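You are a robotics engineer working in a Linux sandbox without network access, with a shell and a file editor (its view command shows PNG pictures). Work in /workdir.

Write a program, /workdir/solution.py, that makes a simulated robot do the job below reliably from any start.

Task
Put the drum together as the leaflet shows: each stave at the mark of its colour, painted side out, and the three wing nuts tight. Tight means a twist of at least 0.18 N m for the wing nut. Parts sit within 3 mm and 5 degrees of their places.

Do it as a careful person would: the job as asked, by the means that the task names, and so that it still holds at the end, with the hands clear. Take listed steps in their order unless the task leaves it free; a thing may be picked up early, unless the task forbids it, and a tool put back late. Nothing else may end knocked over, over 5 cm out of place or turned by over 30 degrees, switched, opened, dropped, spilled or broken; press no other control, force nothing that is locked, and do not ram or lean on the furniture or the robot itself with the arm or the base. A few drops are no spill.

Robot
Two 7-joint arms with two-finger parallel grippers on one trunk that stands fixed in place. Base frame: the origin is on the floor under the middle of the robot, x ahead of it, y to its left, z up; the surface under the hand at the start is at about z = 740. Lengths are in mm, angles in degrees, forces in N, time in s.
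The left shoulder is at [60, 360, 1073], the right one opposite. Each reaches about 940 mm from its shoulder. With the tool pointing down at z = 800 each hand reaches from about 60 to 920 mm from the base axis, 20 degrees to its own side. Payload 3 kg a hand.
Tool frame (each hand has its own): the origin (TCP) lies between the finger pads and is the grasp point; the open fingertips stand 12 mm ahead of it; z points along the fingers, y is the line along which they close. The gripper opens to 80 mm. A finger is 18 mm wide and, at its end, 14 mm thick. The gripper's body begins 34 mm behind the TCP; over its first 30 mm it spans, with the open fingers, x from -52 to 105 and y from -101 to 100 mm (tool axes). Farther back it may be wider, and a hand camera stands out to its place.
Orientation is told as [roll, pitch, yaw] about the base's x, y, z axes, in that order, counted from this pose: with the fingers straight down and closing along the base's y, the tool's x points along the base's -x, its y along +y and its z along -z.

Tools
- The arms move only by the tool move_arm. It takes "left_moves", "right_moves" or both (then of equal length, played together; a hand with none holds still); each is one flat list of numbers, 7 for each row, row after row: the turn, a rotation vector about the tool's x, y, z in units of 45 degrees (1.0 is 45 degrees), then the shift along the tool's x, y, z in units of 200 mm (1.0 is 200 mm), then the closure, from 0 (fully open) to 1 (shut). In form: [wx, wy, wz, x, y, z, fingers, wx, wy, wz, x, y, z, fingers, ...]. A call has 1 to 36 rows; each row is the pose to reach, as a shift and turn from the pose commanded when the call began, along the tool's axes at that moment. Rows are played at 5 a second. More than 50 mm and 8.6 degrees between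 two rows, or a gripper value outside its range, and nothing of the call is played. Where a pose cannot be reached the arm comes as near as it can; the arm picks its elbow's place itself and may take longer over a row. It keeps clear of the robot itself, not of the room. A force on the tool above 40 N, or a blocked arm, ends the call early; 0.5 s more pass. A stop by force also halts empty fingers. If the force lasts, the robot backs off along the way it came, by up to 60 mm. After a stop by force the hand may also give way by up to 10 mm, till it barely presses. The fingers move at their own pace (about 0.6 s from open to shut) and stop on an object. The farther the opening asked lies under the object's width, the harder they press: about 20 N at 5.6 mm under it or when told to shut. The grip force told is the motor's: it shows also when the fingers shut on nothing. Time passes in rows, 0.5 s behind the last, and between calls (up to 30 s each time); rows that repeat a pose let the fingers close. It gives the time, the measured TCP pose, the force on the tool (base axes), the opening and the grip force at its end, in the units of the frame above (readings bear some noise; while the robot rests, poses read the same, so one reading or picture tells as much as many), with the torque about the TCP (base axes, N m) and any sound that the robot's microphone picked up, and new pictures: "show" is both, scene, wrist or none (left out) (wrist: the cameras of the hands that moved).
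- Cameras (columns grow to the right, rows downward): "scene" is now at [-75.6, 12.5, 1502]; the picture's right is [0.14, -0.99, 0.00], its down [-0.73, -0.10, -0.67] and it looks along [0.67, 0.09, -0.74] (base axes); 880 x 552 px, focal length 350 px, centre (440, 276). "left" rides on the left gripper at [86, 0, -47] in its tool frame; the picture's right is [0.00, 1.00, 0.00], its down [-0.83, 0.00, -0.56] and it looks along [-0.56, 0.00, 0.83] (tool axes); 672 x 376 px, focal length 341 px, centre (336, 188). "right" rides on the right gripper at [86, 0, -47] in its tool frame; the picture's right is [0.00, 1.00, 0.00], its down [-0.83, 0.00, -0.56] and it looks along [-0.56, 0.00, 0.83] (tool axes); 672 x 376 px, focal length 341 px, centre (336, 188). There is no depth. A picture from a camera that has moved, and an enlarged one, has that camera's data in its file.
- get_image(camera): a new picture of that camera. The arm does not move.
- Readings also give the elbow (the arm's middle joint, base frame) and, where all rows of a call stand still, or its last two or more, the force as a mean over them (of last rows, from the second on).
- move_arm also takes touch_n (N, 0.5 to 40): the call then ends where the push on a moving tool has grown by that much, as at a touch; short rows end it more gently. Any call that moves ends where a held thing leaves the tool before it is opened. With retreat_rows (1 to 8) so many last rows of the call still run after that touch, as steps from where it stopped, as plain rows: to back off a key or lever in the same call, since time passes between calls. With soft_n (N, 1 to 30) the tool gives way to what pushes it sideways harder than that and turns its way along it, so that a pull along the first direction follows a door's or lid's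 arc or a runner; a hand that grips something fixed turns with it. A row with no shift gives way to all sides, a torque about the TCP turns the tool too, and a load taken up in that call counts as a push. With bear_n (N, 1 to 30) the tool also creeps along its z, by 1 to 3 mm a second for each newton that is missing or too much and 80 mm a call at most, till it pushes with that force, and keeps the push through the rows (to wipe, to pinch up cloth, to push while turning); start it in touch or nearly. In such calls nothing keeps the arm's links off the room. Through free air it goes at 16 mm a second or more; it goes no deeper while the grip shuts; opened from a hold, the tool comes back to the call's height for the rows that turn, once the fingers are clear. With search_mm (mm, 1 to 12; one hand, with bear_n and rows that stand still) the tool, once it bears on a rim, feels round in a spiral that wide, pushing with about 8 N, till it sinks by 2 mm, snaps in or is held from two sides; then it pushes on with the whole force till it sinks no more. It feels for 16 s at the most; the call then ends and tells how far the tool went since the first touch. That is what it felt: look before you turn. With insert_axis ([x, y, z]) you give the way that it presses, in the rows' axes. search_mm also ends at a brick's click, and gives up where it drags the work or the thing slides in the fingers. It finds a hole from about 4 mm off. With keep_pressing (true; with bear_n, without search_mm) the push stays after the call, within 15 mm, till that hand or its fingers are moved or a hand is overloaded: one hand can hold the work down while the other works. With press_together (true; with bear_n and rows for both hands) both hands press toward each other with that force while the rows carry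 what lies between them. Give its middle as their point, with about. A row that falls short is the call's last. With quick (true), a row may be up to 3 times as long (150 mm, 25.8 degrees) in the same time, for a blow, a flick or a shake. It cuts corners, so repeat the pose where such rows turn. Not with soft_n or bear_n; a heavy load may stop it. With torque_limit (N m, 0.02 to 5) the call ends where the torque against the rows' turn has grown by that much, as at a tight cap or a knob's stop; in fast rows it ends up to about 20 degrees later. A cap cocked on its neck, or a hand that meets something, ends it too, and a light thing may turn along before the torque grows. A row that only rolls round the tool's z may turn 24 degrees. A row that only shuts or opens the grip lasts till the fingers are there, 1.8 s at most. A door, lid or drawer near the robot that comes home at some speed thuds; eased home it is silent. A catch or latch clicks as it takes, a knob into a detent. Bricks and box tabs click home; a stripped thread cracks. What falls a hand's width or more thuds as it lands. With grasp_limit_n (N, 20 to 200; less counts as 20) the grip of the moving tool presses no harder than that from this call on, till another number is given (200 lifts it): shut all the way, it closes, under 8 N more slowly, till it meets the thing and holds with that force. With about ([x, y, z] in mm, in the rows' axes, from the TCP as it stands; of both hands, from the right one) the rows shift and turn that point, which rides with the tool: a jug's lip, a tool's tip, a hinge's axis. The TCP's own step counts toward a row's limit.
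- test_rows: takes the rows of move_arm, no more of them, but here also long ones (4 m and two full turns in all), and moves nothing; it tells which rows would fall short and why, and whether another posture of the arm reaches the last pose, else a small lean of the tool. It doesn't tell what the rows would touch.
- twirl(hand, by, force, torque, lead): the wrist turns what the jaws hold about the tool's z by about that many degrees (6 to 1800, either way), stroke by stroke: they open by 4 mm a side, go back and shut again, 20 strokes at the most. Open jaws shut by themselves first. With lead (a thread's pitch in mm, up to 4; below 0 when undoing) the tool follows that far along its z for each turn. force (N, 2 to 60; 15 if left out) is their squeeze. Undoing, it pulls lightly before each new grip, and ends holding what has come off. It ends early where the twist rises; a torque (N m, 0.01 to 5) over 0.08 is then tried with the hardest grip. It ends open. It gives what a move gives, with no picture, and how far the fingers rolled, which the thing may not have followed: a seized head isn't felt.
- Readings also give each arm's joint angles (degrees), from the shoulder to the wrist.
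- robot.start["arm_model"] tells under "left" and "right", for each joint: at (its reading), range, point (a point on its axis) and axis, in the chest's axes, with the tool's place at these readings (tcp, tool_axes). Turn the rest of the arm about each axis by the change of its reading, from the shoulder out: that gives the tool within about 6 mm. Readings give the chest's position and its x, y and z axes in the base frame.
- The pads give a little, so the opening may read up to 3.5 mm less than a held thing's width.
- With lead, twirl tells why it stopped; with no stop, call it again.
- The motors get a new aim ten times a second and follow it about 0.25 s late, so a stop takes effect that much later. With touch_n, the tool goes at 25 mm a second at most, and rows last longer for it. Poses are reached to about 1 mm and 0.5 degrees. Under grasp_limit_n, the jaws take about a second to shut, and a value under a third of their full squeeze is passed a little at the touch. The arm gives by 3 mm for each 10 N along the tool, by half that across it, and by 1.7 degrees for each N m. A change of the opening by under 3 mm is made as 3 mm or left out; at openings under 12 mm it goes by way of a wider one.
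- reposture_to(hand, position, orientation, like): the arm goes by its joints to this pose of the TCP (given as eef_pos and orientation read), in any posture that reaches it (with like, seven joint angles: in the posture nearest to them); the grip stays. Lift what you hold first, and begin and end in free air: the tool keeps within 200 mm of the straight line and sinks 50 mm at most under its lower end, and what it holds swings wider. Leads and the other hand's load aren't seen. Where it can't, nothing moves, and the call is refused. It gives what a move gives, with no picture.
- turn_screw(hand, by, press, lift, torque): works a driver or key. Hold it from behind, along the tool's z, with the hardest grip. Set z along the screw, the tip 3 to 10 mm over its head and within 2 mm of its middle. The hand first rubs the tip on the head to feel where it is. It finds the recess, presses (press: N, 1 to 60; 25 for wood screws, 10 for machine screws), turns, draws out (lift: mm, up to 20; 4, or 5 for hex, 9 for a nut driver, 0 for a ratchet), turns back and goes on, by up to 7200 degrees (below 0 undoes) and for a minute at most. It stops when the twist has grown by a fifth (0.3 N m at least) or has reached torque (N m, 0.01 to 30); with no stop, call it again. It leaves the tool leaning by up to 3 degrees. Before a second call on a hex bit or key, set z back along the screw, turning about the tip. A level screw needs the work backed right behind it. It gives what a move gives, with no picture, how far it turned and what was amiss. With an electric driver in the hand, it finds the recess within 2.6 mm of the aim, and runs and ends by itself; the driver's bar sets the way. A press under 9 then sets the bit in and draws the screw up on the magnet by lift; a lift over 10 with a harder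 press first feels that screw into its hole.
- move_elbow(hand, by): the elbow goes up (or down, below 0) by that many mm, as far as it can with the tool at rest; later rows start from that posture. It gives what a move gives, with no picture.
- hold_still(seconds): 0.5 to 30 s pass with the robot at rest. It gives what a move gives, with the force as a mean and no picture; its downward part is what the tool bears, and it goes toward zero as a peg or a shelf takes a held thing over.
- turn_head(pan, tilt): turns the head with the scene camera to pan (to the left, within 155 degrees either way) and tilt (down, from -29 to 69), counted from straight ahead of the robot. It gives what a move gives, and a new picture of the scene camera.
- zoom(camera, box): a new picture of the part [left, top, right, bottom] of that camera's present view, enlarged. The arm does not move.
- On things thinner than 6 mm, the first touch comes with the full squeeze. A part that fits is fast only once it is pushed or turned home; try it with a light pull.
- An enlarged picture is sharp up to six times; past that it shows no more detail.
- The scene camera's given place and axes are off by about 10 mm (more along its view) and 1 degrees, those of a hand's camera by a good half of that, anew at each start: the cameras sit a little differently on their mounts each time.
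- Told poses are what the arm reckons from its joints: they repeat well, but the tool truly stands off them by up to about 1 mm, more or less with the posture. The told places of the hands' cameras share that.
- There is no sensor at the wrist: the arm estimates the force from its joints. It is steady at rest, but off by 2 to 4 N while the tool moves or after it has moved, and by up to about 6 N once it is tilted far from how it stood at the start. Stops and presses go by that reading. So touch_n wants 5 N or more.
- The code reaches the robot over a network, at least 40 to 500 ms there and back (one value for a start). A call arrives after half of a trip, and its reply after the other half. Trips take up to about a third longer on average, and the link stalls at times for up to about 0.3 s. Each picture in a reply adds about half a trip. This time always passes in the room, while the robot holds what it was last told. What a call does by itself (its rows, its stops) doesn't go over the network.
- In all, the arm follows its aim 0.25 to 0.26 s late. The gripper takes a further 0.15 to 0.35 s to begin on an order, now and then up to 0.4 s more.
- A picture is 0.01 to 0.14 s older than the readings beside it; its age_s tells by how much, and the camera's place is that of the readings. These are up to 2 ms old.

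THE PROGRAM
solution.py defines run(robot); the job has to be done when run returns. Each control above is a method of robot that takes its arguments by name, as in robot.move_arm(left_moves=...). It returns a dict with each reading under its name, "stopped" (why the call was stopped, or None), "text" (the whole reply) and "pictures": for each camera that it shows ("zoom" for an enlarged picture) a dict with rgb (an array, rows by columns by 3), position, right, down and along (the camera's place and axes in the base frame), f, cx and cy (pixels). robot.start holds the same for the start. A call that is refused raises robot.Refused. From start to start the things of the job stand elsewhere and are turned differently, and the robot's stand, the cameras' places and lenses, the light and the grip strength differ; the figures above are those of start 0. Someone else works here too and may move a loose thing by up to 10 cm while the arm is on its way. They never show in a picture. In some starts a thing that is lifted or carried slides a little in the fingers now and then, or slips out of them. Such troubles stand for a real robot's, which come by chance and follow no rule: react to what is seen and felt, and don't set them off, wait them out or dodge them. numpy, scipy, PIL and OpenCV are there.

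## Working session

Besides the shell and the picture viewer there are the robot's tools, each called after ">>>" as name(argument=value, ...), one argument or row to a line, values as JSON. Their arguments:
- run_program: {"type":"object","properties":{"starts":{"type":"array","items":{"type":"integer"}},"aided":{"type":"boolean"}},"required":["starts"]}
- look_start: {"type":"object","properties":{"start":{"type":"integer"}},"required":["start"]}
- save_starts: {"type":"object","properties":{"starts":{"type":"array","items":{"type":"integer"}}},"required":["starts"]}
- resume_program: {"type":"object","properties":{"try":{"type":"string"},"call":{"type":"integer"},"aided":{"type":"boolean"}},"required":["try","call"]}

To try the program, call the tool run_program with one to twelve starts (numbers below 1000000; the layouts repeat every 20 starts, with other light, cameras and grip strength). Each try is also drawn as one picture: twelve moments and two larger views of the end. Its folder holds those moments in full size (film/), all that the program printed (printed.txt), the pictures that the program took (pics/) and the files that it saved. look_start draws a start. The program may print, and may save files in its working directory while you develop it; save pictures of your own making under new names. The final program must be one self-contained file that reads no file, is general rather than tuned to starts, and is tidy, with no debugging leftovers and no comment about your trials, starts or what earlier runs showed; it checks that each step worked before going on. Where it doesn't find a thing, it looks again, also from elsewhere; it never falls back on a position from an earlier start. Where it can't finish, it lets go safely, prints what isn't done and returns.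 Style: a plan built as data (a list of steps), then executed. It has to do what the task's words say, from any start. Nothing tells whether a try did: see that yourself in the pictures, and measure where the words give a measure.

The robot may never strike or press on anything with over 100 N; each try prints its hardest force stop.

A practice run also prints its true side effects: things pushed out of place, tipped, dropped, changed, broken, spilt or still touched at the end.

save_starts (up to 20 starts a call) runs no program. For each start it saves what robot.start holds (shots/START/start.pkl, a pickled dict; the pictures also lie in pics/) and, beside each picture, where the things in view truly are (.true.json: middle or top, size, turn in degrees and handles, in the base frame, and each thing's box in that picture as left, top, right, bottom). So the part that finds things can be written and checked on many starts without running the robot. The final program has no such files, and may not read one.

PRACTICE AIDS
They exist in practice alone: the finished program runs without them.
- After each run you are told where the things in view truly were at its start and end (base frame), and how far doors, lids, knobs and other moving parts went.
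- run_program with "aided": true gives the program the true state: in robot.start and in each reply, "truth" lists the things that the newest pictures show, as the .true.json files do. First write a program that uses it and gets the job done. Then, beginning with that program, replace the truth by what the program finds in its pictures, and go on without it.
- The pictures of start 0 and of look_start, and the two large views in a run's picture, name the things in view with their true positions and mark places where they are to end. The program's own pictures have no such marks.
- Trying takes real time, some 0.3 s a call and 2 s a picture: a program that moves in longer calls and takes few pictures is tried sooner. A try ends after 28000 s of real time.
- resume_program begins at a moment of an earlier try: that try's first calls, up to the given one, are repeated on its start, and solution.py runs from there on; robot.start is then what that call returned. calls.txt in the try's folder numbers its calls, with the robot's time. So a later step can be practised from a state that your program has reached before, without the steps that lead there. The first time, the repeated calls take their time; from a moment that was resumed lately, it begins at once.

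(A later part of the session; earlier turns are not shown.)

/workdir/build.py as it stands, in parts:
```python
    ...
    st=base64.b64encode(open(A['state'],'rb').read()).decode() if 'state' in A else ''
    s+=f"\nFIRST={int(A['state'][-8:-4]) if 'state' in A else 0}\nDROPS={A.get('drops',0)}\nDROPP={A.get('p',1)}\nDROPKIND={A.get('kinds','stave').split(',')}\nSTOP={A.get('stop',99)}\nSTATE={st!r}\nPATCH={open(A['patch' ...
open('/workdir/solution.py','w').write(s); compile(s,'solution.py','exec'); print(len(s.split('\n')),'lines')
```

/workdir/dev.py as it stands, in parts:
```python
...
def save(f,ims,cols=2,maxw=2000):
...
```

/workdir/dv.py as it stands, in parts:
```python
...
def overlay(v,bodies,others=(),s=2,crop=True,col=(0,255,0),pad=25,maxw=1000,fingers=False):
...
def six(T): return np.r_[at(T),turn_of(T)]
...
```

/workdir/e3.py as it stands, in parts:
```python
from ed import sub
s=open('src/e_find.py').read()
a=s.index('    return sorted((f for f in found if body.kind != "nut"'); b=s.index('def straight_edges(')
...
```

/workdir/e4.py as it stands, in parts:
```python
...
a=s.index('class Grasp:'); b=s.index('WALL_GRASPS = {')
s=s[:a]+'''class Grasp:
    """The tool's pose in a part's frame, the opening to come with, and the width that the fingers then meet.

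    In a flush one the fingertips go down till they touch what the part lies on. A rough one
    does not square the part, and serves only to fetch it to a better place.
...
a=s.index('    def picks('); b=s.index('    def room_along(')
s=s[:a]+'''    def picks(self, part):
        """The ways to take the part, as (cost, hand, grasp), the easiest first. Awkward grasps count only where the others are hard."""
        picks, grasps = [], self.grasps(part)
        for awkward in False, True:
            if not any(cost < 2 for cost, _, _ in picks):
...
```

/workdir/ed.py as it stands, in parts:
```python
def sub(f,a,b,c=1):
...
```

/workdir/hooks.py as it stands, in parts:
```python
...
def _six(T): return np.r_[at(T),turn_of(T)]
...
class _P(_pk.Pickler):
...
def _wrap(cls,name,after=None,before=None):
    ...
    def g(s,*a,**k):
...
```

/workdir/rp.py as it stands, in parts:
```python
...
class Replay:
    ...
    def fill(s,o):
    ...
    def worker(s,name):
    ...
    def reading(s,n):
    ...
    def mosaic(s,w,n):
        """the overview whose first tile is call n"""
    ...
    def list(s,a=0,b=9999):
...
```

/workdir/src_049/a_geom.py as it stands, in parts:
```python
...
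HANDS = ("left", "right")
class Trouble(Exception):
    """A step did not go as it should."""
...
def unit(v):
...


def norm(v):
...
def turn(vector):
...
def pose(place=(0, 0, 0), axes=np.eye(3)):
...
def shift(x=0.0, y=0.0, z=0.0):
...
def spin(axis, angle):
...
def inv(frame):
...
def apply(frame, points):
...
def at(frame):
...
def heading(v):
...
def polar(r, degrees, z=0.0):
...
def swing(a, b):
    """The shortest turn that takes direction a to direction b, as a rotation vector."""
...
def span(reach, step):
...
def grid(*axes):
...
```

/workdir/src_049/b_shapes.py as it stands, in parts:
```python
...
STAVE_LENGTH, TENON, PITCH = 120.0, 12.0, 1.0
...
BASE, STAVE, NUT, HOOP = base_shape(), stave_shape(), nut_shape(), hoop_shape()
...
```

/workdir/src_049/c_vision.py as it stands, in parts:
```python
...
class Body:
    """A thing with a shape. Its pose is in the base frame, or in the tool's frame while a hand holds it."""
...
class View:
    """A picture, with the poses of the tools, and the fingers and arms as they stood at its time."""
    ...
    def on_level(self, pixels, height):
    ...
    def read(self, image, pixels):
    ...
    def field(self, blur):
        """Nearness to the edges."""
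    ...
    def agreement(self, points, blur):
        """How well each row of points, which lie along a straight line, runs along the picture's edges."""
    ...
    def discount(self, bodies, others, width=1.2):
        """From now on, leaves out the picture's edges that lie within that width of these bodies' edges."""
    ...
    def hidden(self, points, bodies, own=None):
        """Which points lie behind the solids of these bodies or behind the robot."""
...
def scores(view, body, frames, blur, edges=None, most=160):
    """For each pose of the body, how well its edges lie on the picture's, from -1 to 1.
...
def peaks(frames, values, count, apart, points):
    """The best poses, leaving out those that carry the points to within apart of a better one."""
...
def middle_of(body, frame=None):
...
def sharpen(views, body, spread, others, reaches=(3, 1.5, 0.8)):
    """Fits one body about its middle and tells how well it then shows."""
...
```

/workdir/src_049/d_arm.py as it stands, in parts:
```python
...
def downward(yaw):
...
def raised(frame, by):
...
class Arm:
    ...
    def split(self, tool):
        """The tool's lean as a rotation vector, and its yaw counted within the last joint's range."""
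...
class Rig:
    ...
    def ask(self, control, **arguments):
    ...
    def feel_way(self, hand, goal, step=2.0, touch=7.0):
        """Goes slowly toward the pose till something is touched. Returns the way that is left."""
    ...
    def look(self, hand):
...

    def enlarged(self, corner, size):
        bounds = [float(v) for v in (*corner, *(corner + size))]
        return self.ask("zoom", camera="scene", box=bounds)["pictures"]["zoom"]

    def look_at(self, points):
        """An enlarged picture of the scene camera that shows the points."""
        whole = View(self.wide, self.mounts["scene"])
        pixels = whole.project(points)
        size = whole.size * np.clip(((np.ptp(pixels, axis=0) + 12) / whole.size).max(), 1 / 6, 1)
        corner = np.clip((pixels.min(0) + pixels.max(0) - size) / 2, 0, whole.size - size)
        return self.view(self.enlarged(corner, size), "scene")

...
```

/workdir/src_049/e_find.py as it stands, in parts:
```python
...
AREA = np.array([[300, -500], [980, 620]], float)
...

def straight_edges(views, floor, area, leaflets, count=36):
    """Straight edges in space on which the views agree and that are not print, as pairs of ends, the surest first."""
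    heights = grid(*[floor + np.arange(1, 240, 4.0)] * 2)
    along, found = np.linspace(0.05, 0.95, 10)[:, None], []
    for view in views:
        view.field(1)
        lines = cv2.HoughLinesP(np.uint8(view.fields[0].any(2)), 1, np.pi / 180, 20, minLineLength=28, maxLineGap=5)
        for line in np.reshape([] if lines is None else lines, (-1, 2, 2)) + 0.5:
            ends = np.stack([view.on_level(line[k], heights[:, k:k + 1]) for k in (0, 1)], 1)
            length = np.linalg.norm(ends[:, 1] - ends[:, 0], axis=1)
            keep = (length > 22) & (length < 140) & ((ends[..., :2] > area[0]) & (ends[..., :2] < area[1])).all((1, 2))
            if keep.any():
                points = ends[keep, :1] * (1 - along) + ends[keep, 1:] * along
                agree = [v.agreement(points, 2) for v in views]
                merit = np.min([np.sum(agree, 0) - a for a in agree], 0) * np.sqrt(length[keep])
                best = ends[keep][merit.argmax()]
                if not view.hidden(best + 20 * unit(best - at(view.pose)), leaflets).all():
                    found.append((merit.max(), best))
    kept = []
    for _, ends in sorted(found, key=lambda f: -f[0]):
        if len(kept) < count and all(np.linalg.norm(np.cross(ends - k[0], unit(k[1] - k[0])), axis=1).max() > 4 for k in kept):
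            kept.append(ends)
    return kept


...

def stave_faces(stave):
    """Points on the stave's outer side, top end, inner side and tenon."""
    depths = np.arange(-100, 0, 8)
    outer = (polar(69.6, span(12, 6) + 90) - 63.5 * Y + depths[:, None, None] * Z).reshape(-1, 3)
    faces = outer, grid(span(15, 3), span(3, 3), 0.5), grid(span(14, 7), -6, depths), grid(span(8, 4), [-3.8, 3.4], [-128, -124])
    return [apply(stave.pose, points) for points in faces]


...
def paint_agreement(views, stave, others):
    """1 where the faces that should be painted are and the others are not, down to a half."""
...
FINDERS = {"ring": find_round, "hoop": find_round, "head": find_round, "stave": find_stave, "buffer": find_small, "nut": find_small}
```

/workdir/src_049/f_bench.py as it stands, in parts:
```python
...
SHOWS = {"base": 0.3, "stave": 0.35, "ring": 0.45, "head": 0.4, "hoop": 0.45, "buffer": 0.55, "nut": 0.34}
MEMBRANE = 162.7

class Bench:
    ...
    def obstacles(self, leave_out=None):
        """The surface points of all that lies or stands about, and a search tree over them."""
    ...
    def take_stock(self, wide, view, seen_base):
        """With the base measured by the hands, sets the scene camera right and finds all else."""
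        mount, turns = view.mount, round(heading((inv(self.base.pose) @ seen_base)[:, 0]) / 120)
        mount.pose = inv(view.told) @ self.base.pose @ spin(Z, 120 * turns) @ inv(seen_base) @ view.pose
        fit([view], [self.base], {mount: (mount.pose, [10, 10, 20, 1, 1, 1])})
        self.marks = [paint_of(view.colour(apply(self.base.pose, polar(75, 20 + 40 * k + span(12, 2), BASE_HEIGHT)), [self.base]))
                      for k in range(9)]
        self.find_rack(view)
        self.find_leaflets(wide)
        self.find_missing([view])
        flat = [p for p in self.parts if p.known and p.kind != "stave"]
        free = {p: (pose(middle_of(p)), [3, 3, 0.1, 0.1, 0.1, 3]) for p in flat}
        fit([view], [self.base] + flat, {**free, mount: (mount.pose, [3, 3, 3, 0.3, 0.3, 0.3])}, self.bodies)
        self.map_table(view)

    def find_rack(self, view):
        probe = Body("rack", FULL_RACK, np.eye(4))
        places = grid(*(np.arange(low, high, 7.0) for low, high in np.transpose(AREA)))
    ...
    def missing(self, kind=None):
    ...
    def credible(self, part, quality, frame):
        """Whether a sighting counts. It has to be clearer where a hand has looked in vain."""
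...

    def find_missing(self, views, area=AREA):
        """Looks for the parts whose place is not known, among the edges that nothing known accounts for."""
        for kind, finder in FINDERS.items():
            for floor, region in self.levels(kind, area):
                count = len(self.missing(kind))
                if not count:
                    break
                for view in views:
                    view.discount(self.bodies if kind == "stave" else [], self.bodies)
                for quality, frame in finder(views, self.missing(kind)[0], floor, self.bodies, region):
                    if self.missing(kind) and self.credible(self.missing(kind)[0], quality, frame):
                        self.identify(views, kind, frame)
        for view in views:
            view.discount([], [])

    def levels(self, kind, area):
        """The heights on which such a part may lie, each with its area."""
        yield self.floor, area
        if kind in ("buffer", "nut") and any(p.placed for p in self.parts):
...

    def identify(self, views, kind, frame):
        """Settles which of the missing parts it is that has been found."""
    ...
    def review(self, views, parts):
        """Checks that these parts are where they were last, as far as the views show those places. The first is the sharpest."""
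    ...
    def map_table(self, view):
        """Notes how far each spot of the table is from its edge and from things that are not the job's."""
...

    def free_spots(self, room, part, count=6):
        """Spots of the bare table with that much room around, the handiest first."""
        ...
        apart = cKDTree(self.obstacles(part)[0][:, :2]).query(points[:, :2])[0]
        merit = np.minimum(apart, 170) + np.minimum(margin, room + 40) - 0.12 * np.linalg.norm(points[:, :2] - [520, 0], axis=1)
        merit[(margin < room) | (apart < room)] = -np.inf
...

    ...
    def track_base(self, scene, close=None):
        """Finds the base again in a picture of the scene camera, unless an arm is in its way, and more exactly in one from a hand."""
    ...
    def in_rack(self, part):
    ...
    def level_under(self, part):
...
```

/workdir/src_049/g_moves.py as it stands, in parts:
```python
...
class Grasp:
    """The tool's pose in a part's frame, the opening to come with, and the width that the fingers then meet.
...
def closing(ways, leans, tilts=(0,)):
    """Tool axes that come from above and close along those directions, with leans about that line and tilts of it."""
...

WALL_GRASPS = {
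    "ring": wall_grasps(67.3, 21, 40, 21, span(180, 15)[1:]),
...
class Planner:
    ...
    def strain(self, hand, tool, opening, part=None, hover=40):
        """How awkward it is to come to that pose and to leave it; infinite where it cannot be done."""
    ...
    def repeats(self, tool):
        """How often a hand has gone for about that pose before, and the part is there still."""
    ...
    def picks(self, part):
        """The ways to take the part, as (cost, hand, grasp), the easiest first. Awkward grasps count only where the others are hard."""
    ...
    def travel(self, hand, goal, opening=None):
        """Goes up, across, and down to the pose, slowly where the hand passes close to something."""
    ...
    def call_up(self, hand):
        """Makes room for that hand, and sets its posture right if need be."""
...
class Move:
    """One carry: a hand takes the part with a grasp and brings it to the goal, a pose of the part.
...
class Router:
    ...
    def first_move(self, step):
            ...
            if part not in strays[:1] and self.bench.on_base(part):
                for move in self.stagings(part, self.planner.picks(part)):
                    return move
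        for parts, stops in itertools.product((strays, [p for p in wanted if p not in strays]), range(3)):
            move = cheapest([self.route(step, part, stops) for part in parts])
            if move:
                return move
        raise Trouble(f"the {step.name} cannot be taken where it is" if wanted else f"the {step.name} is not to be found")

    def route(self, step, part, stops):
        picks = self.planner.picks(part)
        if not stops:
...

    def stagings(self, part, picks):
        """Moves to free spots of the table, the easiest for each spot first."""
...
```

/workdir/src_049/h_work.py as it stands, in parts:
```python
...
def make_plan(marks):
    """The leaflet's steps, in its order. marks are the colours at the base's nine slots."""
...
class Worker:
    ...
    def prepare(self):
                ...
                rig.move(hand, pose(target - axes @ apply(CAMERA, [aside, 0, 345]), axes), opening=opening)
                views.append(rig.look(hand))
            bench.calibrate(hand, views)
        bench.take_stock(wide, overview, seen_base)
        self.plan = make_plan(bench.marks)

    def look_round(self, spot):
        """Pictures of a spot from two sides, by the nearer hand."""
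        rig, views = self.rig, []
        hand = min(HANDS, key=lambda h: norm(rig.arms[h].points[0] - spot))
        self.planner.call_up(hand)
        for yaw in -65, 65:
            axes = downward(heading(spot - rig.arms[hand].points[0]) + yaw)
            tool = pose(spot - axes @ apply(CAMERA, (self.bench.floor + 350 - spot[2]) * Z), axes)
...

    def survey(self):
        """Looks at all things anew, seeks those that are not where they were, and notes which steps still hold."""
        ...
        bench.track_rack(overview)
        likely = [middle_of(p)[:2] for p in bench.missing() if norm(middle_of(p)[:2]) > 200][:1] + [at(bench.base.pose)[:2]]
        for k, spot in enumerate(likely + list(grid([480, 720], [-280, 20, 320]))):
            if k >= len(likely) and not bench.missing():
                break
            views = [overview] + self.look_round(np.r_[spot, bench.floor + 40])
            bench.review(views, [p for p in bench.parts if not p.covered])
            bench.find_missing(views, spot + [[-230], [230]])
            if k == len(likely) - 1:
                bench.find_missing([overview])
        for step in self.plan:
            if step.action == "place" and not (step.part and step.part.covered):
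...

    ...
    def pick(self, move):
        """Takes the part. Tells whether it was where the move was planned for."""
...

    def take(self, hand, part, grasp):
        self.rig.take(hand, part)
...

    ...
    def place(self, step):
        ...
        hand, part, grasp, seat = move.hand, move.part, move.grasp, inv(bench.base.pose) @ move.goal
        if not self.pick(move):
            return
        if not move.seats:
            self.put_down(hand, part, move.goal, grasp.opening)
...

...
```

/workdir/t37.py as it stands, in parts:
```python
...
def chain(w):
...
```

```bash
cd /workdir && python - <<'E'
import glob,re
for f in sorted(glob.glob('runs/*/log.txt')):
    step=None;out=[];inj=False
    for l in open(f):
        if l.startswith('== step'): step=l.split()[2]
        if 'INJECT' in l: inj=True
        if 'TROUBLE' in l and 'slipped' in l: out.append((step,l.split('the ')[1][:12]))
    if out: print(f[5:-8],out,'inj' if inj else '')
E
ls runs | wc -l; du -sh runs; df -h /workdir | tail -1
```

```text
021_start0 [('4', 'white stave ')] 
031_start0 [('5', 'white stave ')] 
031_start10 [('0', 'red stave sl')] 
031_start7 [('1', 'red stave sl')] 
038_start7 [('1', 'red stave sl')] 
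039_start21 [('2', 'red stave sl')] 
039_start26 [('1', 'red stave sl')] 
043_start131 [('6', 'blue stave s')] 
112
4.1G	runs
/dev/vda        252G  5.9G   76G   8% /
```

```bash
cd /workdir && cat ed.py && cat > e1.py <<'E'
from ed import sub
sub('d_','''    def enlarged(self, corner, size):
        bounds = [float(v) for v in (*corner, *(corner + size))]
        return self.ask("zoom", camera="scene", box=bounds)["pictures"]["zoom"]

    def look_at(self, points):
        """An enlarged picture of the scene camera that shows the points."""
        whole = View(self.wide, self.mounts["scene"])
''','''    def enlarged(self, corner, size, camera="scene"):
        bounds = [float(v) for v in (*corner, *(corner + size))]
        return self.ask("zoom", camera=camera, box=bounds)["pictures"]["zoom"]

    def look_at(self, points, camera="scene"):
        """An enlarged picture that shows the points."""
        whole = self.look(camera) if camera in HANDS else View(self.wide, self.mounts[camera])
''')
sub('d_','''        return self.view(self.enlarged(corner, size), "scene")''','''        return self.view(self.enlarged(corner, size, camera), camera)''')
sub('e_',open('src/e_find.py').read().split('def straight_edges')[1].split('def stave_faces')[0],'''@@''')
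sub('e_','def straight_edges@@','''def straight_edges(views, heights, area, leaflets):
    """For each straight edge of each view that is not print: the pairs of ends that it may have at those pairs of heights."""
    for view in views:
        view.field(1)
        lines = cv2.HoughLinesP(np.uint8(view.fields[0].any(2)), 1, np.pi / 180, 20, minLineLength=28, maxLineGap=5)
        for line in np.reshape([] if lines is None else lines, (-1, 2, 2)) + 0.5:
            ends = np.stack([view.on_level(line[k], heights[:, k:k + 1]) for k in (0, 1)], 1)
            length = np.linalg.norm(ends[:, 1] - ends[:, 0], axis=1)
            ends = ends[(length > 22) & (length < 140) & ((ends[..., :2] > area[0]) & (ends[..., :2] < area[1])).all((1, 2))]
            ends = ends[~view.hidden(ends.mean(1) + 20 * unit(ends.mean(1) - at(view.pose)), leaflets)]
            if len(ends):
                yield ends


def along_edge(first, last, offsets):
    """Poses of a stave that runs along the line between two points, with those offsets from it and one end anywhere beyond."""
    slides = span(max(STAVE_LENGTH - norm(last - first), 0) / 2, 6) + STAVE_LENGTH / 2
    return pose([[x, y, z] for x, y in offsets for z in slides])


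def lying_staves(views, floor, area, leaflets):
    """Poses of a stave that lies flat, on the table or a little above it, along any edge that one view shows."""
    levels = floor + 5 + np.array([[0, 0], [23, 23]])
    for first, last in itertools.chain.from_iterable(straight_edges(views, levels, area, leaflets)):
        way = unit(last - first)
        yield pose((first + last) / 2, np.column_stack([np.cross(Z, way), Z, way])) \\
            @ along_edge(first, last, grid([-25, -22, -19, 19, 22, 25], 0.5))


def leaning_staves(views, floor, area, leaflets, count=36):
    """Poses of a stave along the edges in space on which the views agree best."""
    along, found, kept = np.linspace(0.05, 0.95, 10)[:, None], [], []
    for ends in straight_edges(views, grid(*[floor + np.arange(1, 240, 4.0)] * 2), area, leaflets):
        agree = [view.agreement(ends[:, :1] * (1 - along) + ends[:, 1:] * along, 2) for view in views]
        merit = (np.sum(agree, 0) - np.max(agree, 0)) * np.sqrt(np.linalg.norm(ends[:, 1] - ends[:, 0], axis=1))
        found.append((merit.max(), ends[merit.argmax()]))
    for _, ends in sorted(found, key=lambda f: -f[0]):
        if len(kept) < count and all(np.linalg.norm(np.cross(ends - k[0], unit(k[1] - k[0])), axis=1).max() > 4 for k in kept):
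            kept.append(ends)
    for first, last in kept:
        corners = along_edge(first, last, ((-20.9, 5.5), (20.9, 5.5), (-23.4, -1.4), (23.4, -1.4)))
        for way in last - first, first - last:
            yield pose((first + last) / 2, turn(swing(Z, way))) @ spin(Z, span(180, 10)[1:])[:, None] @ corners


def find_stave(views, stave, floor, others, area):
    """Poses in which a stave may stand, lean or lie, as (support, pose), best first."""
    leaflets, starts = [b for b in others if b.kind == "leaflet"], [stave.pose]
    for source in lying_staves, leaning_staves:
        frames = np.concatenate([np.reshape(f, (-1, 4, 4)) for f in (stave.pose, *source(views, floor, area, leaflets))])
        lowest = (frames[:, 2, :3] @ STAVE.cloud[::9].T).min(1) + frames[:, 2, 3]
        frames = frames[lowest > min(floor - 7, lowest[0] - 1)]
        values = np.sort([scores(view, stave, frames, 2.5, most=90) for view in views], 0)[-2:].sum(0)
        starts += peaks(frames, values, 5, 20, [[0, 0, -60]])
    flips = [shift(z=-60) @ spin(X, a) @ spin(Z, b) @ shift(z=60) for a in (0, 180) for b in (0, 180)]
    things = cKDTree(np.concatenate([apply(b.pose, b.shape.cloud) for b in others if b not in leaflets]))
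    found, stave = [], Body("stave", STAVE, stave.pose)
    for frame, flip in itertools.product(starts, flips):
        stave.pose = frame @ flip
        quality = sharpen(views, stave, [4, 4, 4, 6, 6, 6], others, (6, 3, 1.5, 0.8))
        found.append((quality * paint_agreement(views, stave, others) * (1 if borne(stave, things, floor) else 0.7), stave.pose))
    return sorted(found, key=lambda f: -f[0])


def borne(stave, things, floor):
    """Whether the stave could stay like that: it has to touch something under its middle, or on both sides of it."""
    points = apply(stave.pose, stave.shape.cloud)
    touching = points[(points[:, 2] < floor + 4) | (things.query(points)[0] < 8)]
    along = (touching - middle_of(stave))[:, :2] @ unit(stave.pose[:2, 2])
    return along.min(initial=np.inf) < 15 and along.max(initial=-np.inf) > -15


''')
sub('f_','''    def find_missing(self, views, area=AREA):
        """Looks for the parts whose place is not known, among the edges that nothing known accounts for."""
        for kind, finder in FINDERS.items():
            for floor, region in self.levels(kind, area):
                count = len(self.missing(kind))
                if not count:
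                    break
                for view in views:
                    view.discount(self.bodies if kind == "stave" else [], self.bodies)
                for quality, frame in finder(views, self.missing(kind)[0], floor, self.bodies, region):
                    if self.missing(kind) and self.credible(self.missing(kind)[0], quality, frame):
                        self.identify(views, kind, frame)
        for view in views:
            view.discount([], [])
''','''    def sightings(self, views, part, floor, area):
        """Where the views may show such a part. A stave is sought among the edges that nothing known accounts for."""
        for view in views:
            view.discount(self.bodies if part.kind == "stave" else [], self.bodies)
        found = FINDERS[part.kind](views, part, floor, self.bodies, area)
        for view in views:
            view.discount([], [])
        return found

    def find_missing(self, views, area=AREA):
        """Looks for the parts whose place is not known. Returns what may be one but does not show clearly, the likeliest first."""
        doubtful = []
        for kind in FINDERS:
            for floor, region in self.levels(kind, area):
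                for part in self.missing(kind)[:1]:
                    for quality, frame in self.sightings(views, part, floor, region):
                        if self.missing(kind) and self.credible(part, quality - UNSURE[kind], frame):
                            self.identify(views, kind, frame)
                        else:
                            doubtful.append((quality, Body(kind, part.shape, frame)))
        return sorted(doubtful, key=lambda d: SHOWS[d[1].kind] - d[0])

    def confirm(self, views, probe):
        """Settles by close views whether there is a missing part about where the probe is."""
        middle = middle_of(probe)
        floor = self.floor if probe.kind == "stave" else self.level_under(probe)
        reach = np.ptp(probe.shape.cloud, axis=0).max() / 2 + 25
        for quality, frame in self.sightings(views, probe, floor, middle[:2] + [[-reach], [reach]]):
            if self.credible(probe, quality - 0.05, frame):
                self.identify(views, probe.kind, frame)
                return
        self.ghosts.append(middle)
''')
sub('f_','''MEMBRANE = 162.7''','''UNSURE = {"stave": 0.3, "ring": 0.05, "head": 0.05, "hoop": 0.05, "buffer": 0.08, "nut": 0.08}
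MEMBRANE = 162.7''')
sub('f_','''        self.find_missing([view])
        flat =''','''        doubtful = self.find_missing([view])
        flat =''')
sub('f_','''        self.map_table(view)

    def find_rack''','''        self.map_table(view)
        return doubtful

    def find_rack''')
sub('f_','''        """With the base measured by the hands, sets the scene camera right and finds all else."""''','''        """With the base measured by the hands, sets the scene camera right and finds all else. Returns the doubtful sightings."""''')
sub('f_','''    def levels(self, kind, area):''','''    def places_to_look(self):
        """The base, and while parts are missing, where they were last and then all over the table."""
        spots = [at(self.base.pose)[:2]]
        yield spots[0]
        for part in self.parts:
            if not part.known and norm(middle_of(part)[:2]) > 200 and all(norm(middle_of(part)[:2] - s) > 90 for s in spots):
                spots.append(middle_of(part)[:2])
                yield spots[-1]
        for spot in sorted(grid([480, 740], [-280, 20, 320]), key=lambda s: norm(s - spots[-1])):
            if self.missing():
                yield spot

    def levels(self, kind, area):''')
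sub('h_','''        bench.take_stock(wide, overview, seen_base)
        self.plan = make_plan(bench.marks)

    def look_round(self, spot):
        """Pictures of a spot from two sides, by the nearer hand."""
''','''        self.examine(bench.take_stock(wide, overview, seen_base))
        self.plan = make_plan(bench.marks)

    def look_round(self, spot, yaws, radius=None):
        """Pictures of a spot from those sides, by the nearer hand. With a radius, they are enlarged to show that much of it."""
''')
sub('h_','''        for yaw in -65, 65:
            axes = downward(heading(spot''','''        for yaw in yaws:
            axes = downward(heading(spot''')
sub('h_','''                views.append(rig.look(hand))
        return views
''','''                views.append(rig.look_at(spot + polar(radius, span(180, 30)), hand) if radius else rig.look(hand))
        return views

    def examine(self, doubtful, most=4):
        """Takes a close look at what may be missing parts."""
        bench, looked = self.bench, []
        for quality, probe in doubtful:
            middle = middle_of(probe)
            if bench.missing(probe.kind) and bench.credible(probe, quality + 0.12, probe.pose) \\
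                    and len(looked) < most and all(norm(middle - spot) > 25 for spot in looked):
                looked.append(middle)
                views = self.look_round(middle, (-110, 0, 110), np.ptp(probe.shape.cloud, axis=0).max() / 2 + 40)
                if views:
                    bench.confirm(views, probe)
''')
sub('h_','''        likely = [middle_of(p)[:2] for p in bench.missing() if norm(middle_of(p)[:2]) > 200][:1] + [at(bench.base.pose)[:2]]
        for k, spot in enumerate(likely + list(grid([480, 720], [-280, 20, 320]))):
            if k >= len(likely) and not bench.missing():
                break
            views = [overview] + self.look_round(np.r_[spot, bench.floor + 40])
            bench.review(views, [p for p in bench.parts if not p.covered])
            bench.find_missing(views, spot + [[-230], [230]])
            if k == len(likely) - 1:
                bench.find_missing([overview])
''','''        for spot in bench.places_to_look():
            views = [overview] + self.look_round(np.r_[spot, bench.floor + 40], (-65, 65))
            bench.review(views, [p for p in bench.parts if not p.covered])
            self.examine(bench.find_missing(views, spot + [[-240], [240]]))
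''')
E
python e1.py; cat > t48.py <<'E'
from rp import *
import rp,time
R=Replay('043_start131'); w=R.worker('99_0367'); b=w.bench
ov=R.mosaic(w,369); b.track_base(ov)
for calls,spot in ((379,381),[800,250]),((383,385),at(b.base.pose)[:2]):
    views=[ov]+[R.view(w,c) for c in calls]
    st=b.missing('stave')[0]; print(six(st.pose))
    t=time.time(); r=b.sightings(views,st,b.floor,np.array(spot)+[[-240],[240]]); print(time.time()-t)
    print([(round(q,2),middle_of(st,f).round().tolist()) for q,f in r[:8]])
E
python t48.py 2>&1 | cut -c1-400 | tail
```

```text
def sub(f,a,b,c=1):
    f=f if '.' in f else [x for x in __import__('glob').glob('/workdir/src/*.py') if x.split('/')[-1].startswith(f)][0]
    s=open(f).read(); assert a in s,(f,a); assert c==0 or s.count(a)==1,('many',a); open(f,'w').write(s.replace(a,b))
  track_base [680.93  54.77 739.27   0.     0.    -0.08] sup [0.68] scene off [ 0. -0.  0. -0. -0. -0.] (0.5s)
[ 755.59  287.13 1040.47    0.12   -0.28  -87.88]
7.625252962112427
[(0.46, [847.0, 291.0, 745.0]), (0.38, [847.0, 291.0, 746.0]), (0.31, [905.0, 124.0, 765.0]), (0.29, [847.0, 281.0, 745.0]), (0.28, [971.0, 191.0, 889.0]), (0.27, [904.0, 132.0, 765.0]), (0.26, [833.0, 284.0, 767.0]), (0.26, [903.0, 68.0, 770.0])]
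[ 755.59  287.13 1040.47    0.12   -0.28  -87.88]
7.233875751495361
[(0.32, [938.0, -122.0, 763.0]), (0.28, [850.0, 178.0, 880.0]), (0.26, [939.0, -113.0, 762.0]), (0.23, [950.0, 129.0, 761.0]), (0.22, [950.0, 139.0, 762.0]), (0.2, [873.0, -53.0, 782.0]), (0.2, [783.0, -109.0, 849.0]), (0.2, [766.0, -132.0, 865.0])]
```

```bash
cd /workdir && cat >> t48.py <<'E'
views=[ov]+[R.view(w,c) for c in (379,381)]
r=b.sightings(views,st,b.floor,np.array([800,250])+[[-240],[240]]); st.pose=r[0][1]; st.known=True
print(six(st.pose),st.pose[:3,1],st.pose[:3,2],six(b.rack.pose))
print(inv(b.rack.pose)@st.pose)
p=w.planner.picks(st); print(len(p),[(round(c,2),h,g.rough,g.opening) for c,h,g in p[:5]])
ims=[overlay(v,[st],b.bodies,maxw=450,pad=50) for v in views]
H=max(i.shape[0] for i in ims); Image.fromarray(np.hstack([np.pad(i,((0,H-i.shape[0]),(0,0),(0,0))) for i in ims])).save('v/a.png')
E
python t48.py 2>&1 | cut -c1-400 | tail -7
```

```text
[(0.32, [938.0, -122.0, 763.0]), (0.28, [850.0, 178.0, 880.0]), (0.26, [939.0, -113.0, 762.0]), (0.23, [950.0, 129.0, 761.0]), (0.22, [950.0, 139.0, 762.0]), (0.2, [873.0, -53.0, 782.0]), (0.2, [783.0, -109.0, 849.0]), (0.2, [766.0, -132.0, 865.0])]
[ 845.55  225.99  745.09    4.39  126.54 -126.23] [ 0.05  0.   -1.  ] [-0.02 -1.   -0.  ] [750.87 309.34 738.92   0.16   0.07  83.26]
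[[  -0.1     0.01   -1.    -71.67]
 [   0.99   -0.05   -0.1  -103.79]
 [  -0.05   -1.     -0.      6.5 ]
 [   0.      0.      0.      1.  ]]
0 []
```

View /workdir/v/a.png

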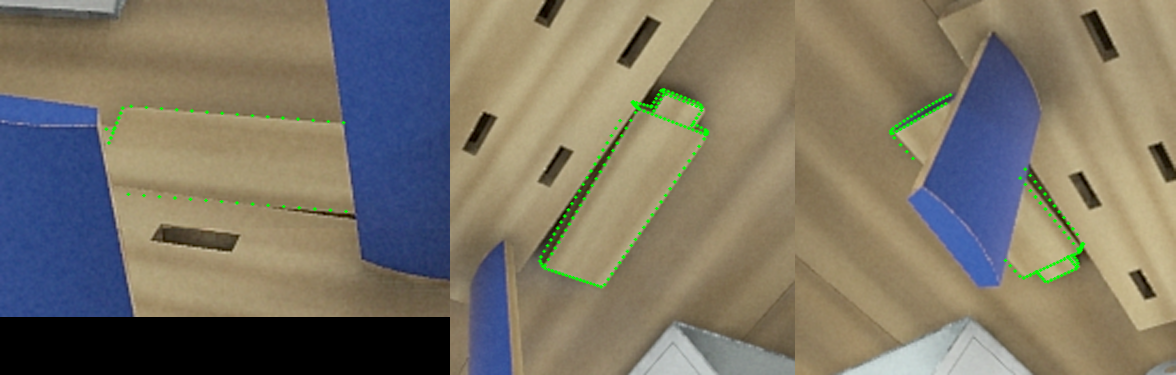

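```bash
cd /workdir && cat > e1.py <<'E'
from ed import sub
sub('g_','''                for move in self.stagings(part, self.planner.picks(part)):
                    return move
''','''                for move in itertools.chain(self.stagings(part, self.planner.picks(part)), self.draggings(part)):
                    return move
''')
sub('g_','''            if move:
                return move
        raise Trouble(f"the {step.name} cannot''','''            if move:
                return move
        for part in wanted:
            for move in itertools.chain(self.draggings(part), self.stagings(part, self.planner.picks(part))):
                return move
        raise Trouble(f"the {step.name} cannot''')
sub('g_','''    def stagings(self, part, picks):''','''    def draggings(self, part):
        """Moves that draw a low part to more room, with the shut fingers pressed on its top, the best first."""
        points, middle, tree = apply(part.pose, part.shape.cloud), middle_of(part), self.bench.obstacles(part)[1]
        if np.ptp(points[:, 2]) > 70 or part.kind in WALL_GRASPS:
            return

        def merit(way):
            rooms = [tree.query(points + share * way)[0].min() for share in np.linspace(0, 1, int(norm(way) / 8) + 2)]
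            free = min(rooms) > min(rooms[0] - 1, 6) and self.bench.margin(middle + way) > min(self.bench.margin(middle) - 5, 50)
            return min(rooms[-1], 70) - 0.15 * norm((middle + way)[:2] - HANDY) - 0.05 * norm(way) if free else -np.inf

        ways = np.concatenate([polar(far, span(180, 15)[1:]) for far in (35, 70, 110, 150)])
        gains = np.array([merit(way) for way in ways]) - merit(np.zeros(3))
        presses = [(self.planner.strain(hand, part.pose @ grasp.tool, 0, part) + self.planner.repeats(part.pose @ grasp.tool), hand, grasp)
                   for grasp in presses_on(part) for hand in HANDS]
        presses = sorted((p for p in presses if p[0] < np.inf), key=lambda p: p[0])[:12]
        for way, (cost, hand, grasp) in itertools.product(ways[np.argsort(-gains)][:(gains > 3).sum()], presses):
            tools = pose(np.linspace(way, 0 * way, int(norm(way) / 15), endpoint=False)) @ part.pose @ grasp.tool
            if all(self.planner.strain(hand, tool, 0, part) < np.inf for tool in tools):
                yield Move(cost, part, hand, grasp, pose(way) @ part.pose, False)

    def stagings(self, part, picks):''')
sub('g_','''WALL_GRASPS = {''','''def presses_on(part):
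    """The shut fingertips on the part's top, over its middle. They count as grasps of no width."""
    points, middle = apply(part.pose, part.shape.cloud), middle_of(part)
    top = np.r_[middle[:2], points[np.linalg.norm((points - middle)[:, :2], axis=1) < 14, 2].max()]
    return [Grasp(inv(part.pose) @ pose(top, axes) @ shift(9 * np.sign(round(axes[2, 0], 3)), 0, -12), 0, 0)
            for axes in closing(polar(1, np.arange(0, 180, 15)), (0, -18, 18, -36, 36))]


WALL_GRASPS = {''')
sub('f_','''    def free_spots(self''','''    def margin(self, point):
        return self.bare[1][np.linalg.norm(self.bare[0][:, :2] - point[:2], axis=1).argmin()]

    def free_spots(self''')
sub('f_','''points[:, :2] - [520, 0]''','''points[:, :2] - HANDY''')
sub('f_','''MEMBRANE = 162.7''','''MEMBRANE, HANDY = 162.7, np.array([520, 0])''')
sub('h_','''    def take(self, hand, part, grasp):''','''    def drag(self, move):
        """Draws the part over the table with the fingertips."""
        rig, hand, tool = self.rig, move.hand, move.part.pose @ move.grasp.tool
        self.planner.tried.append(tool)
        self.planner.call_up(hand)
        self.planner.travel(hand, raised(tool, 25), 0)
        if rig.feel_way(hand, raised(tool, -6), 2, 6) < 14:
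            rig.feel_way(hand, raised(move.goal @ inv(move.part.pose), -1) @ rig.tool(hand), 5, 22)
            move.part.pose = pose((at(rig.tool(hand)) - at(tool)) * [1, 1, 0]) @ move.part.pose
        rig.move(hand, raised(rig.tool(hand), 25), step=8)
        move.part.known = False

    def take(self, hand, part, grasp):''')
sub('h_','''        if not self.pick(move):
            return
''','''        if not grasp.width:
            self.drag(move)
            self.survey()
            return
        if not self.pick(move):
            return
''')
E
python e1.py; cat >> t48.py <<'E'
t=time.time(); m=next(w.router.draggings(st),None); print(time.time()-t, m and (m.cost,m.hand,six(st.pose@m.grasp.tool@spin(Y,180)),at(m.goal)-at(st.pose)))
for p in b.parts:
    if b.in_rack(p): p.known=False
t=time.time(); m=next(w.router.draggings(st),None); print(time.time()-t, m and (m.cost,m.hand,six(st.pose@m.grasp.tool@spin(Y,180)),at(m.goal)-at(st.pose)))
print(len(w.planner.picks(st)))
E
python t48.py 2>&1 | cut -c1-400 | tail -3; grep -n "find_missing\|identify" hooks.py | cut -c1-150
```

```text
0.33446598052978516 (2.9862495718503355, 'left', array([846.89, 290.55, 766.47, -32.85,  25.2 , 101.09]), array([17.5 , 30.31,  0.  ]))
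0.44853830337524414 (0.6707201014073693, 'left', array([851.52, 289.52, 765.66,  -2.36, -17.9 , -14.88]), array([ 18.12, -67.61,   0.  ]))
0
65:_wrap(Bench,'find_missing',lambda s,r,p,*a:([(b.name,_six(b.pose).round().tolist() if b.known else None) for b in p],),lambda s,*a:[b for b in s.pa
73:_wrap(Bench,'identify',lambda s,r,p,v,kind,f:(kind,_six(f),'z',f[:3,2],'y',f[:3,1]))
```

```bash
cd /workdir && cat >> e2.py <<'E'
E
python - <<'E'
s=open('/workdir/hooks.py').read()
s=s.replace("_wrap(Bench,'identify'","_wrap(Bench,'sightings',lambda s,r,p,v,part,fl,area:(part.kind,len(v),'area',np.mean(area,0).round(),[(round(q,2),middle_of(part,f).round().tolist()) for q,f in r[:4]]))\n_wrap(Worker,'drag',lambda s,r,p,m:(_six(m.part.pose),))\n_wrap(Bench,'identify'")
open('/workdir/hooks.py','w').write(s)
E
python build.py state=runs/043_start131/state_99_0367.bin stop=9
```

```text
2483 lines
```

>>> resume_program(
  try="runs/043_start131",
  call=367,
)

```text
start 131: the program ran to its end; ended at 1131 s after 237 calls; force stops 0; side effects: none; picture: runs/050_start131/film.png
truly, at the start (base frame, mm): drum base middle [694.0, 55.0, 840.0], turned -90.0 degrees; red stave middle [713.0, 392.0, 814.0], turned -97.0 degrees; white stave middle [750.0, 309.0, 814.0], turned -97.0 degrees; blue stave middle [786.0, 226.0, 814.0], turned -97.0 degrees; red stave middle [740.0, 232.0, 814.0], turned -97.0 degrees; white stave middle [805.0, 381.0, 814.0], turned -97.0 degrees; blue stave middle [704.0, 315.0, 814.0], turned -97.0 degrees; red stave middle [795.0, 304.0, 814.0], turned -97.0 degrees; white stave middle [695.0, 237.0, 814.0], turned -97.0 degrees; blue stave middle [759.0, 387.0, 814.0], turned -97.0 degrees; bearing ring middle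 [574.0, -151.0, 750.0], turned -84.0 degrees; drum head middle [770.0, -155.0, 751.0], turned -93.0 degrees; tension hoop middle [594.0, 317.0, 748.0], turned -60.0 degrees; buffer middle [495.0, -294.0, 746.0], turned 142.0 degrees; buffer middle [579.0, -275.0, 746.0], turned -141.0 degrees; buffer middle [622.0, -272.0, 746.0], turned -170.0 degrees
truly, at the end (base frame, mm): drum base middle [694.0, 55.0, 840.0], turned -90.0 degrees; red stave middle [712.0, 111.0, 820.0], turned 150.0 degrees; white stave middle [631.0, 13.0, 820.0], turned -50.0 degrees; blue stave middle [631.0, 97.0, 820.0], turned -130.0 degrees; red stave middle [615.0, 55.0, 820.0], turned -90.0 degrees; white stave middle [741.0, 32.0, 820.0], turned 70.0 degrees; blue stave middle [741.0, 77.0, 820.0], turned 110.0 degrees; red stave middle [712.0, -1.0, 820.0], turned 30.0 degrees; white stave middle [669.0, 119.0, 820.0], turned -170.0 degrees; blue stave middle [861.0, 189.0, 745.0], turned -1.0 degrees; bearing ring middle [574.0, -151.0, 750.0], turned -84.0 degrees; drum head middle [770.0, -155.0, 751.0], turned -93.0 degrees; tension hoop middle [594.0, 317.0, 748.0], turned -60.0 degrees; buffer middle [495.0, -294.0, 746.0], turned 142.0 degrees; buffer middle [579.0, -275.0, 746.0], turned -141.0 degrees; buffer middle [622.0, -272.0, 746.0], turned -170.0 degrees
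the blue stave cannot be taken where it is
the blue stave cannot be taken where it is
the blue stave cannot be taken where it is
the blue stave cannot be taken where it is
the blue stave cannot be taken where it is
the blue stave cannot be taken where it is
['blue stave', 'ring', 'head', 'hoop', 'buffer', 'buffer', 'buffer', 'nut', 'nut', 'nut', 'running down of the nuts', 'tightening of the nuts']
```

```bash
cd /workdir && cat lq.py | head -20; grep -v "spot\|track_\|review" runs/050_start131/log.txt | grep -n "" | grep -v "  #" | cut -c1-230 | head -50; grep -B8 "  drag" runs/050_start131/log.txt | cut -c1-210 | head -20
```

```text
"""lq.py run [pattern-to-start] [n lines] [-a: with moves]"""
import sys,re
a=[x for x in sys.argv[1:] if x not in('-a',)]; L=open(f'/workdir/runs/{a[0]}/log.txt').read().split('\n'); pat=a[1] if len(a)>1 else ''; n=int(a[2]) if len(a)>2 else 60
i=next((k for k,l in enumerate(L) if re.search(pat,l)),len(L)); c=0
for l in L[i:]:
    if l.startswith('  #') and '-a' not in sys.argv: continue
    if '-a' not in sys.argv and re.match(r'  (track_base|track_held|find_missing \[\])',l): continue
    l=re.sub(r"'(left|right)_mean force: \[[^\]]*\]',? ?",'',l).replace('[]','')
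    l=re.sub(r"stopped in row (\d+) \(\w+ hand\): the force on the tool changed by as much as was asked[^\"']*",r'TOUCH@\1',l)
    l=re.sub(r' M \[[^\]]*\]','',l.replace("'touch_n': ",'T').replace(', ',' ')); l=re.sub(r'\s+',' ',l).replace('[ ','[').replace(' ]',']').replace('.0 ',' ').replace('.0]',']').replace('. ',' ').replace('.]',']')
    print(l.strip()[:170]); c+=1
    if c>=n: break
1:== survey call 367 t 655.1
5:  sightings stave 3 area [681.  55.] [(0.35, [951.0, 121.0, 762.0]), (0.31, [937.0, -122.0, 764.0]), (0.29, [860.0, 180.0, 868.0]), (0.26, [950.0, 138.0, 764.0])] (7.2s)
6:  find_missing [('blue stave', None)] (7.2s)
10:!! TROUBLE there is no way for the left arm
11:  sightings stave 2 area [951. 121.] [(0.43, [953.0, 119.0, 760.0]), (0.37, [953.0, 128.0, 761.0]), (0.35, [908.0, 79.0, 895.0]), (0.33, [954.0, 139.0, 757.0])] (3.1s)
12:  identify stave [955.28 183.33 761.7  -22.93 111.17 112.92] z [0.04 1.   0.02] y [-0.43 -0.    0.9 ] (0.0s)
13:  survey ++++++-------------- [] (13.5s)
14:== step 6 blue stave call 388 t 696.6
15:  first_move blue stave [703. 314. 880.   0.   0.  84.] 1.53 left grasp [ 0.  0. -4.  0. -0.  0.] seat  (0.5s)
31:== step 7 blue stave call 409 t 743.0
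32:  first_move blue stave [786. 227. 880.   0.   0.  84.] 1.01 left grasp [  0.   0.  -4.   0.  -0. 180.] seat  (0.3s)
81:== step 8 blue stave call 479 t 869.4
82:!! TROUBLE the blue stave cannot be taken where it is
83:== survey call 479 t 869.4
87:  sightings stave 3 area [681.  55.] [(0.46, [851.0, 292.0, 744.0]), (0.39, [851.0, 282.0, 744.0]), (0.35, [851.0, 291.0, 746.0]), (0.33, [952.0, 118.0, 761.0])] (6.7s)
88:  find_missing [('blue stave', None)] (6.7s)
91:!! TROUBLE there is no way for the left arm
92:  sightings stave 2 area [851. 292.] [(0.44, [847.0, 292.0, 744.0]), (0.44, [847.0, 292.0, 744.0]), (0.37, [848.0, 292.0, 746.0]), (0.34, [847.0, 282.0, 744.0])] (3.2s)
93:  identify stave [ 845.8   227.02  743.08    6.72  126.22 -124.59] z [-0.02 -1.   -0.01] y [ 0.08  0.01 -1.  ] (0.0s)
94:  survey ++++++++------------ [] (12.9s)
95:== step 8 blue stave call 499 t 911.6
96:  first_move blue stave [ 846.  227.  743.    7.  126. -125.] 0.72 left grasp [  -6.  -20.  -63.   43. -123.  109.] ('stage', [864.0, 159.0, 743.0, 7.0, 126.0, -125.0])  (0.6s)
101:  drag [ 863.96  158.75  743.08    6.72  126.22 -124.59] (0.0s)
102:== survey call 503 t 930.2
106:  sightings stave 3 area [681.  55.] [(0.52, [861.0, 244.0, 745.0]), (0.41, [861.0, 235.0, 745.0]), (0.34, [860.0, 244.0, 747.0]), (0.26, [854.0, -141.0, 794.0])] (7.7s)
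107:  find_missing [('blue stave', None)] (7.7s)
110:!! TROUBLE there is no way for the left arm
111:  sightings stave 2 area [861. 244.] [(0.51, [861.0, 245.0, 744.0]), (0.51, [861.0, 245.0, 744.0]), (0.51, [861.0, 245.0, 744.0]), (0.37, [861.0, 236.0, 745.0])] (3.1s)
112:  identify stave [ 859.79  180.67  745.07    5.92  125.49 -126.39] z [-0.02 -1.    0.01] y [ 0.07 -0.01 -1.  ] (0.0s)
113:  survey ++++++++------------ [] (14.0s)
114:  first_move blue stave [ 860.  181.  745.    6.  125. -126.] 1.19 left grasp [  -5.  -20.  -61.   55. -113.   98.] ('stage', [860.0, 111.0, 745.0, 6.0, 125.0, -126.0])  (0.7s)
119:  drag [ 859.24  111.15  745.07    5.92  125.49 -126.39] (0.0s)
120:== survey call 527 t 992.5
124:  find_missing [] (0.0s)
125:  survey ++++++++------------ [] (2.8s)
126:!! TROUBLE the blue stave cannot be taken where it is
127:== survey call 541 t 1015.1
131:  find_missing [] (0.0s)
132:  survey ++++++++------------ [] (3.1s)
133:== step 8 blue stave call 555 t 1039.0
134:!! TROUBLE the blue stave cannot be taken where it is
135:== survey call 555 t 1039.0
141:  find_missing [] (0.0s)
142:  survey ++++++++------------ [] (2.7s)
143:== step 8 blue stave call 572 t 1069.3
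144:!! TROUBLE the blue stave cannot be taken where it is
145:== survey call 572 t 1069.3
149:  find_missing [] (0.0s)
150:  survey ++++++++------------ [] (2.8s)
151:== step 8 blue stave call 586 t 1093.1
  identify stave [ 845.8   227.02  743.08    6.72  126.22 -124.59] z [-0.02 -1.   -0.01] y [ 0.08  0.01 -1.  ] (0.0s)
  survey ++++++++------------ [] (12.9s)
== step 8 blue stave call 499 t 911.6
  first_move blue stave [ 846.  227.  743.    7.  126. -125.] 0.72 left grasp [  -6.  -20.  -63.   43. -123.  109.] ('stage', [864.0, 159.0, 743.0, 7.0, 126.0, -125.0])  (0.6s)
  # 500 l 11  t 920.6 [850.8, 289.3, 789.5] [-0.3, -18.0, -30.0] F [-0.1, 0.2, -0.2] M [0.28, -0.05, 0.14] w 0.0 20.7 
  # 501 l 16 {'touch_n': 6} t 924.6 [851.9, 289.9, 765.3] [0.0, -17.9, -30.1] F [-0.7, -0.2, 0.6] M [0.38, -0.06, 0.21] w 0.0 21.2 ["stopped in row 16 (left hand): the force on the tool changed by as much as wa
  # 502 l 15 {'touch_n': 22} t 928.4 [869.6, 221.1, 765.3] [0.0, -17.9, -30.2] F [-1.1, 2.1, 2.8] M [0.15, -0.05, -0.01] w 0.0 20.6 
  # 503 l 5  t 930.2 [870.0, 222.0, 789.4] [0.0, -18.0, -30.1] F [0.0, -0.4, -1.2] M [0.17, -0.07, 0.09] w 0.0 21.2 
  drag [ 863.96  158.75  743.08    6.72  126.22 -124.59] (0.0s)
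--
  sightings stave 2 area [861. 244.] [(0.51, [861.0, 245.0, 744.0]), (0.51, [861.0, 245.0, 744.0]), (0.51, [861.0, 245.0, 744.0]), (0.37, [861.0, 236.0, 745.0])] (3.1s)
  identify stave [ 859.79  180.67  745.07    5.92  125.49 -126.39] z [-0.02 -1.    0.01] y [ 0.07 -0.01 -1.  ] (0.0s)
  survey ++++++++------------ [] (14.0s)
  first_move blue stave [ 860.  181.  745.    6.  125. -126.] 1.19 left grasp [  -5.  -20.  -61.   55. -113.   98.] ('stage', [860.0, 111.0, 745.0, 6.0, 125.0, -126.0])  (0.7s)
  # 524 l 13  t 982.6 [864.2, 242.2, 789.6] [-0.3, -17.9, -44.9] F [1.2, -0.5, -0.8] M [0.14, -0.04, -0.09] w 0.0 24.9 
  # 525 l 16 {'touch_n': 6} t 986.8 [865.1, 242.3, 765.3] [-0.3, -17.8, -44.8] F [0.7, 0.3, 1.0] M [0.32, 0.0, 0.01] w 0.0 24.7 ["stopped in row 16 (left hand): the force on the tool changed by as much as was a
  # 526 l 15 {'touch_n': 22} t 990.6 [864.3, 172.5, 765.2] [0.1, -18.1, -45.0] F [1.0, 1.9, 3.3] M [0.3, 0.11, 0.01] w 0.0 24.7 
  # 527 l 5  t 992.5 [864.5, 171.8, 789.3] [0.1, -18.2, -45.0] F [-0.6, -0.2, 0.4] M [0.17, -0.22, 0.03] w 0.0 24.7 
  drag [ 859.24  111.15  745.07    5.92  125.49 -126.39] (0.0s)
```

```bash
cd /workdir && cat > t49.py <<'E'
from rp import *
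import rp,time
R=Replay('050_start131'); w=R.worker('99_0367'); b=w.bench; R.list(367,390); R.list(479,500)
print([(x.kind,six(x.pose).round()) for x in b.furniture])
ov=R.mosaic(w,369)
calls=[i+1 for i,c in enumerate(R.calls) if c[0]=='zoom' and c[1]['camera']!='scene']; print(calls)
def hv(n):
    nm,k,r=R.calls[n-1]; w.rig.reading=R.reading(n); r=R.fill(r); return w.rig.view(r['pictures']['zoom'],k['camera'])
st=Body('stave',STAVE,pose([955.28,183.33,761.7],turn([-22.93,111.17,112.92])))
st2=Body('stave',STAVE,pose([845.8,227.02,743.08],turn([6.72,126.22,-124.59])))
lf=[x for x in b.furniture if x.kind=='leaflet']
ims=[cv2.resize(overlay(hv(n),[st if n<450 else st2]+lf,b.bodies,crop=False,maxw=600),(600,336)) for n in calls[:4]]
Image.fromarray(np.vstack([np.hstack(ims[:2]),np.hstack(ims[2:])])).save('v/a.png')
E
python t49.py 2>&1 | cut -c1-400 | tail -7
```

```text
369:Z 370:Z 371:Z 372:Z 373:Z 374:Z 375:Z 376:Z 377:Z 379:L 381:L 384:L 385:Z 387:L 388:Z 390:L
479:L 481:Z 482:Z 483:Z 484:Z 485:Z 486:Z 487:Z 488:Z 489:Z 491:L 493:L 495:L 496:Z 498:L 499:Z
[('rack', array([751., 309., 739.,   0.,   0.,  83.])), ('leaflet', array([943., 579., 740.,   0.,   0.,   2.])), ('leaflet', array([922.,  -5., 739.,   0.,   0.,  -3.]))]
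[385, 388, 496, 499, 520, 523]
```

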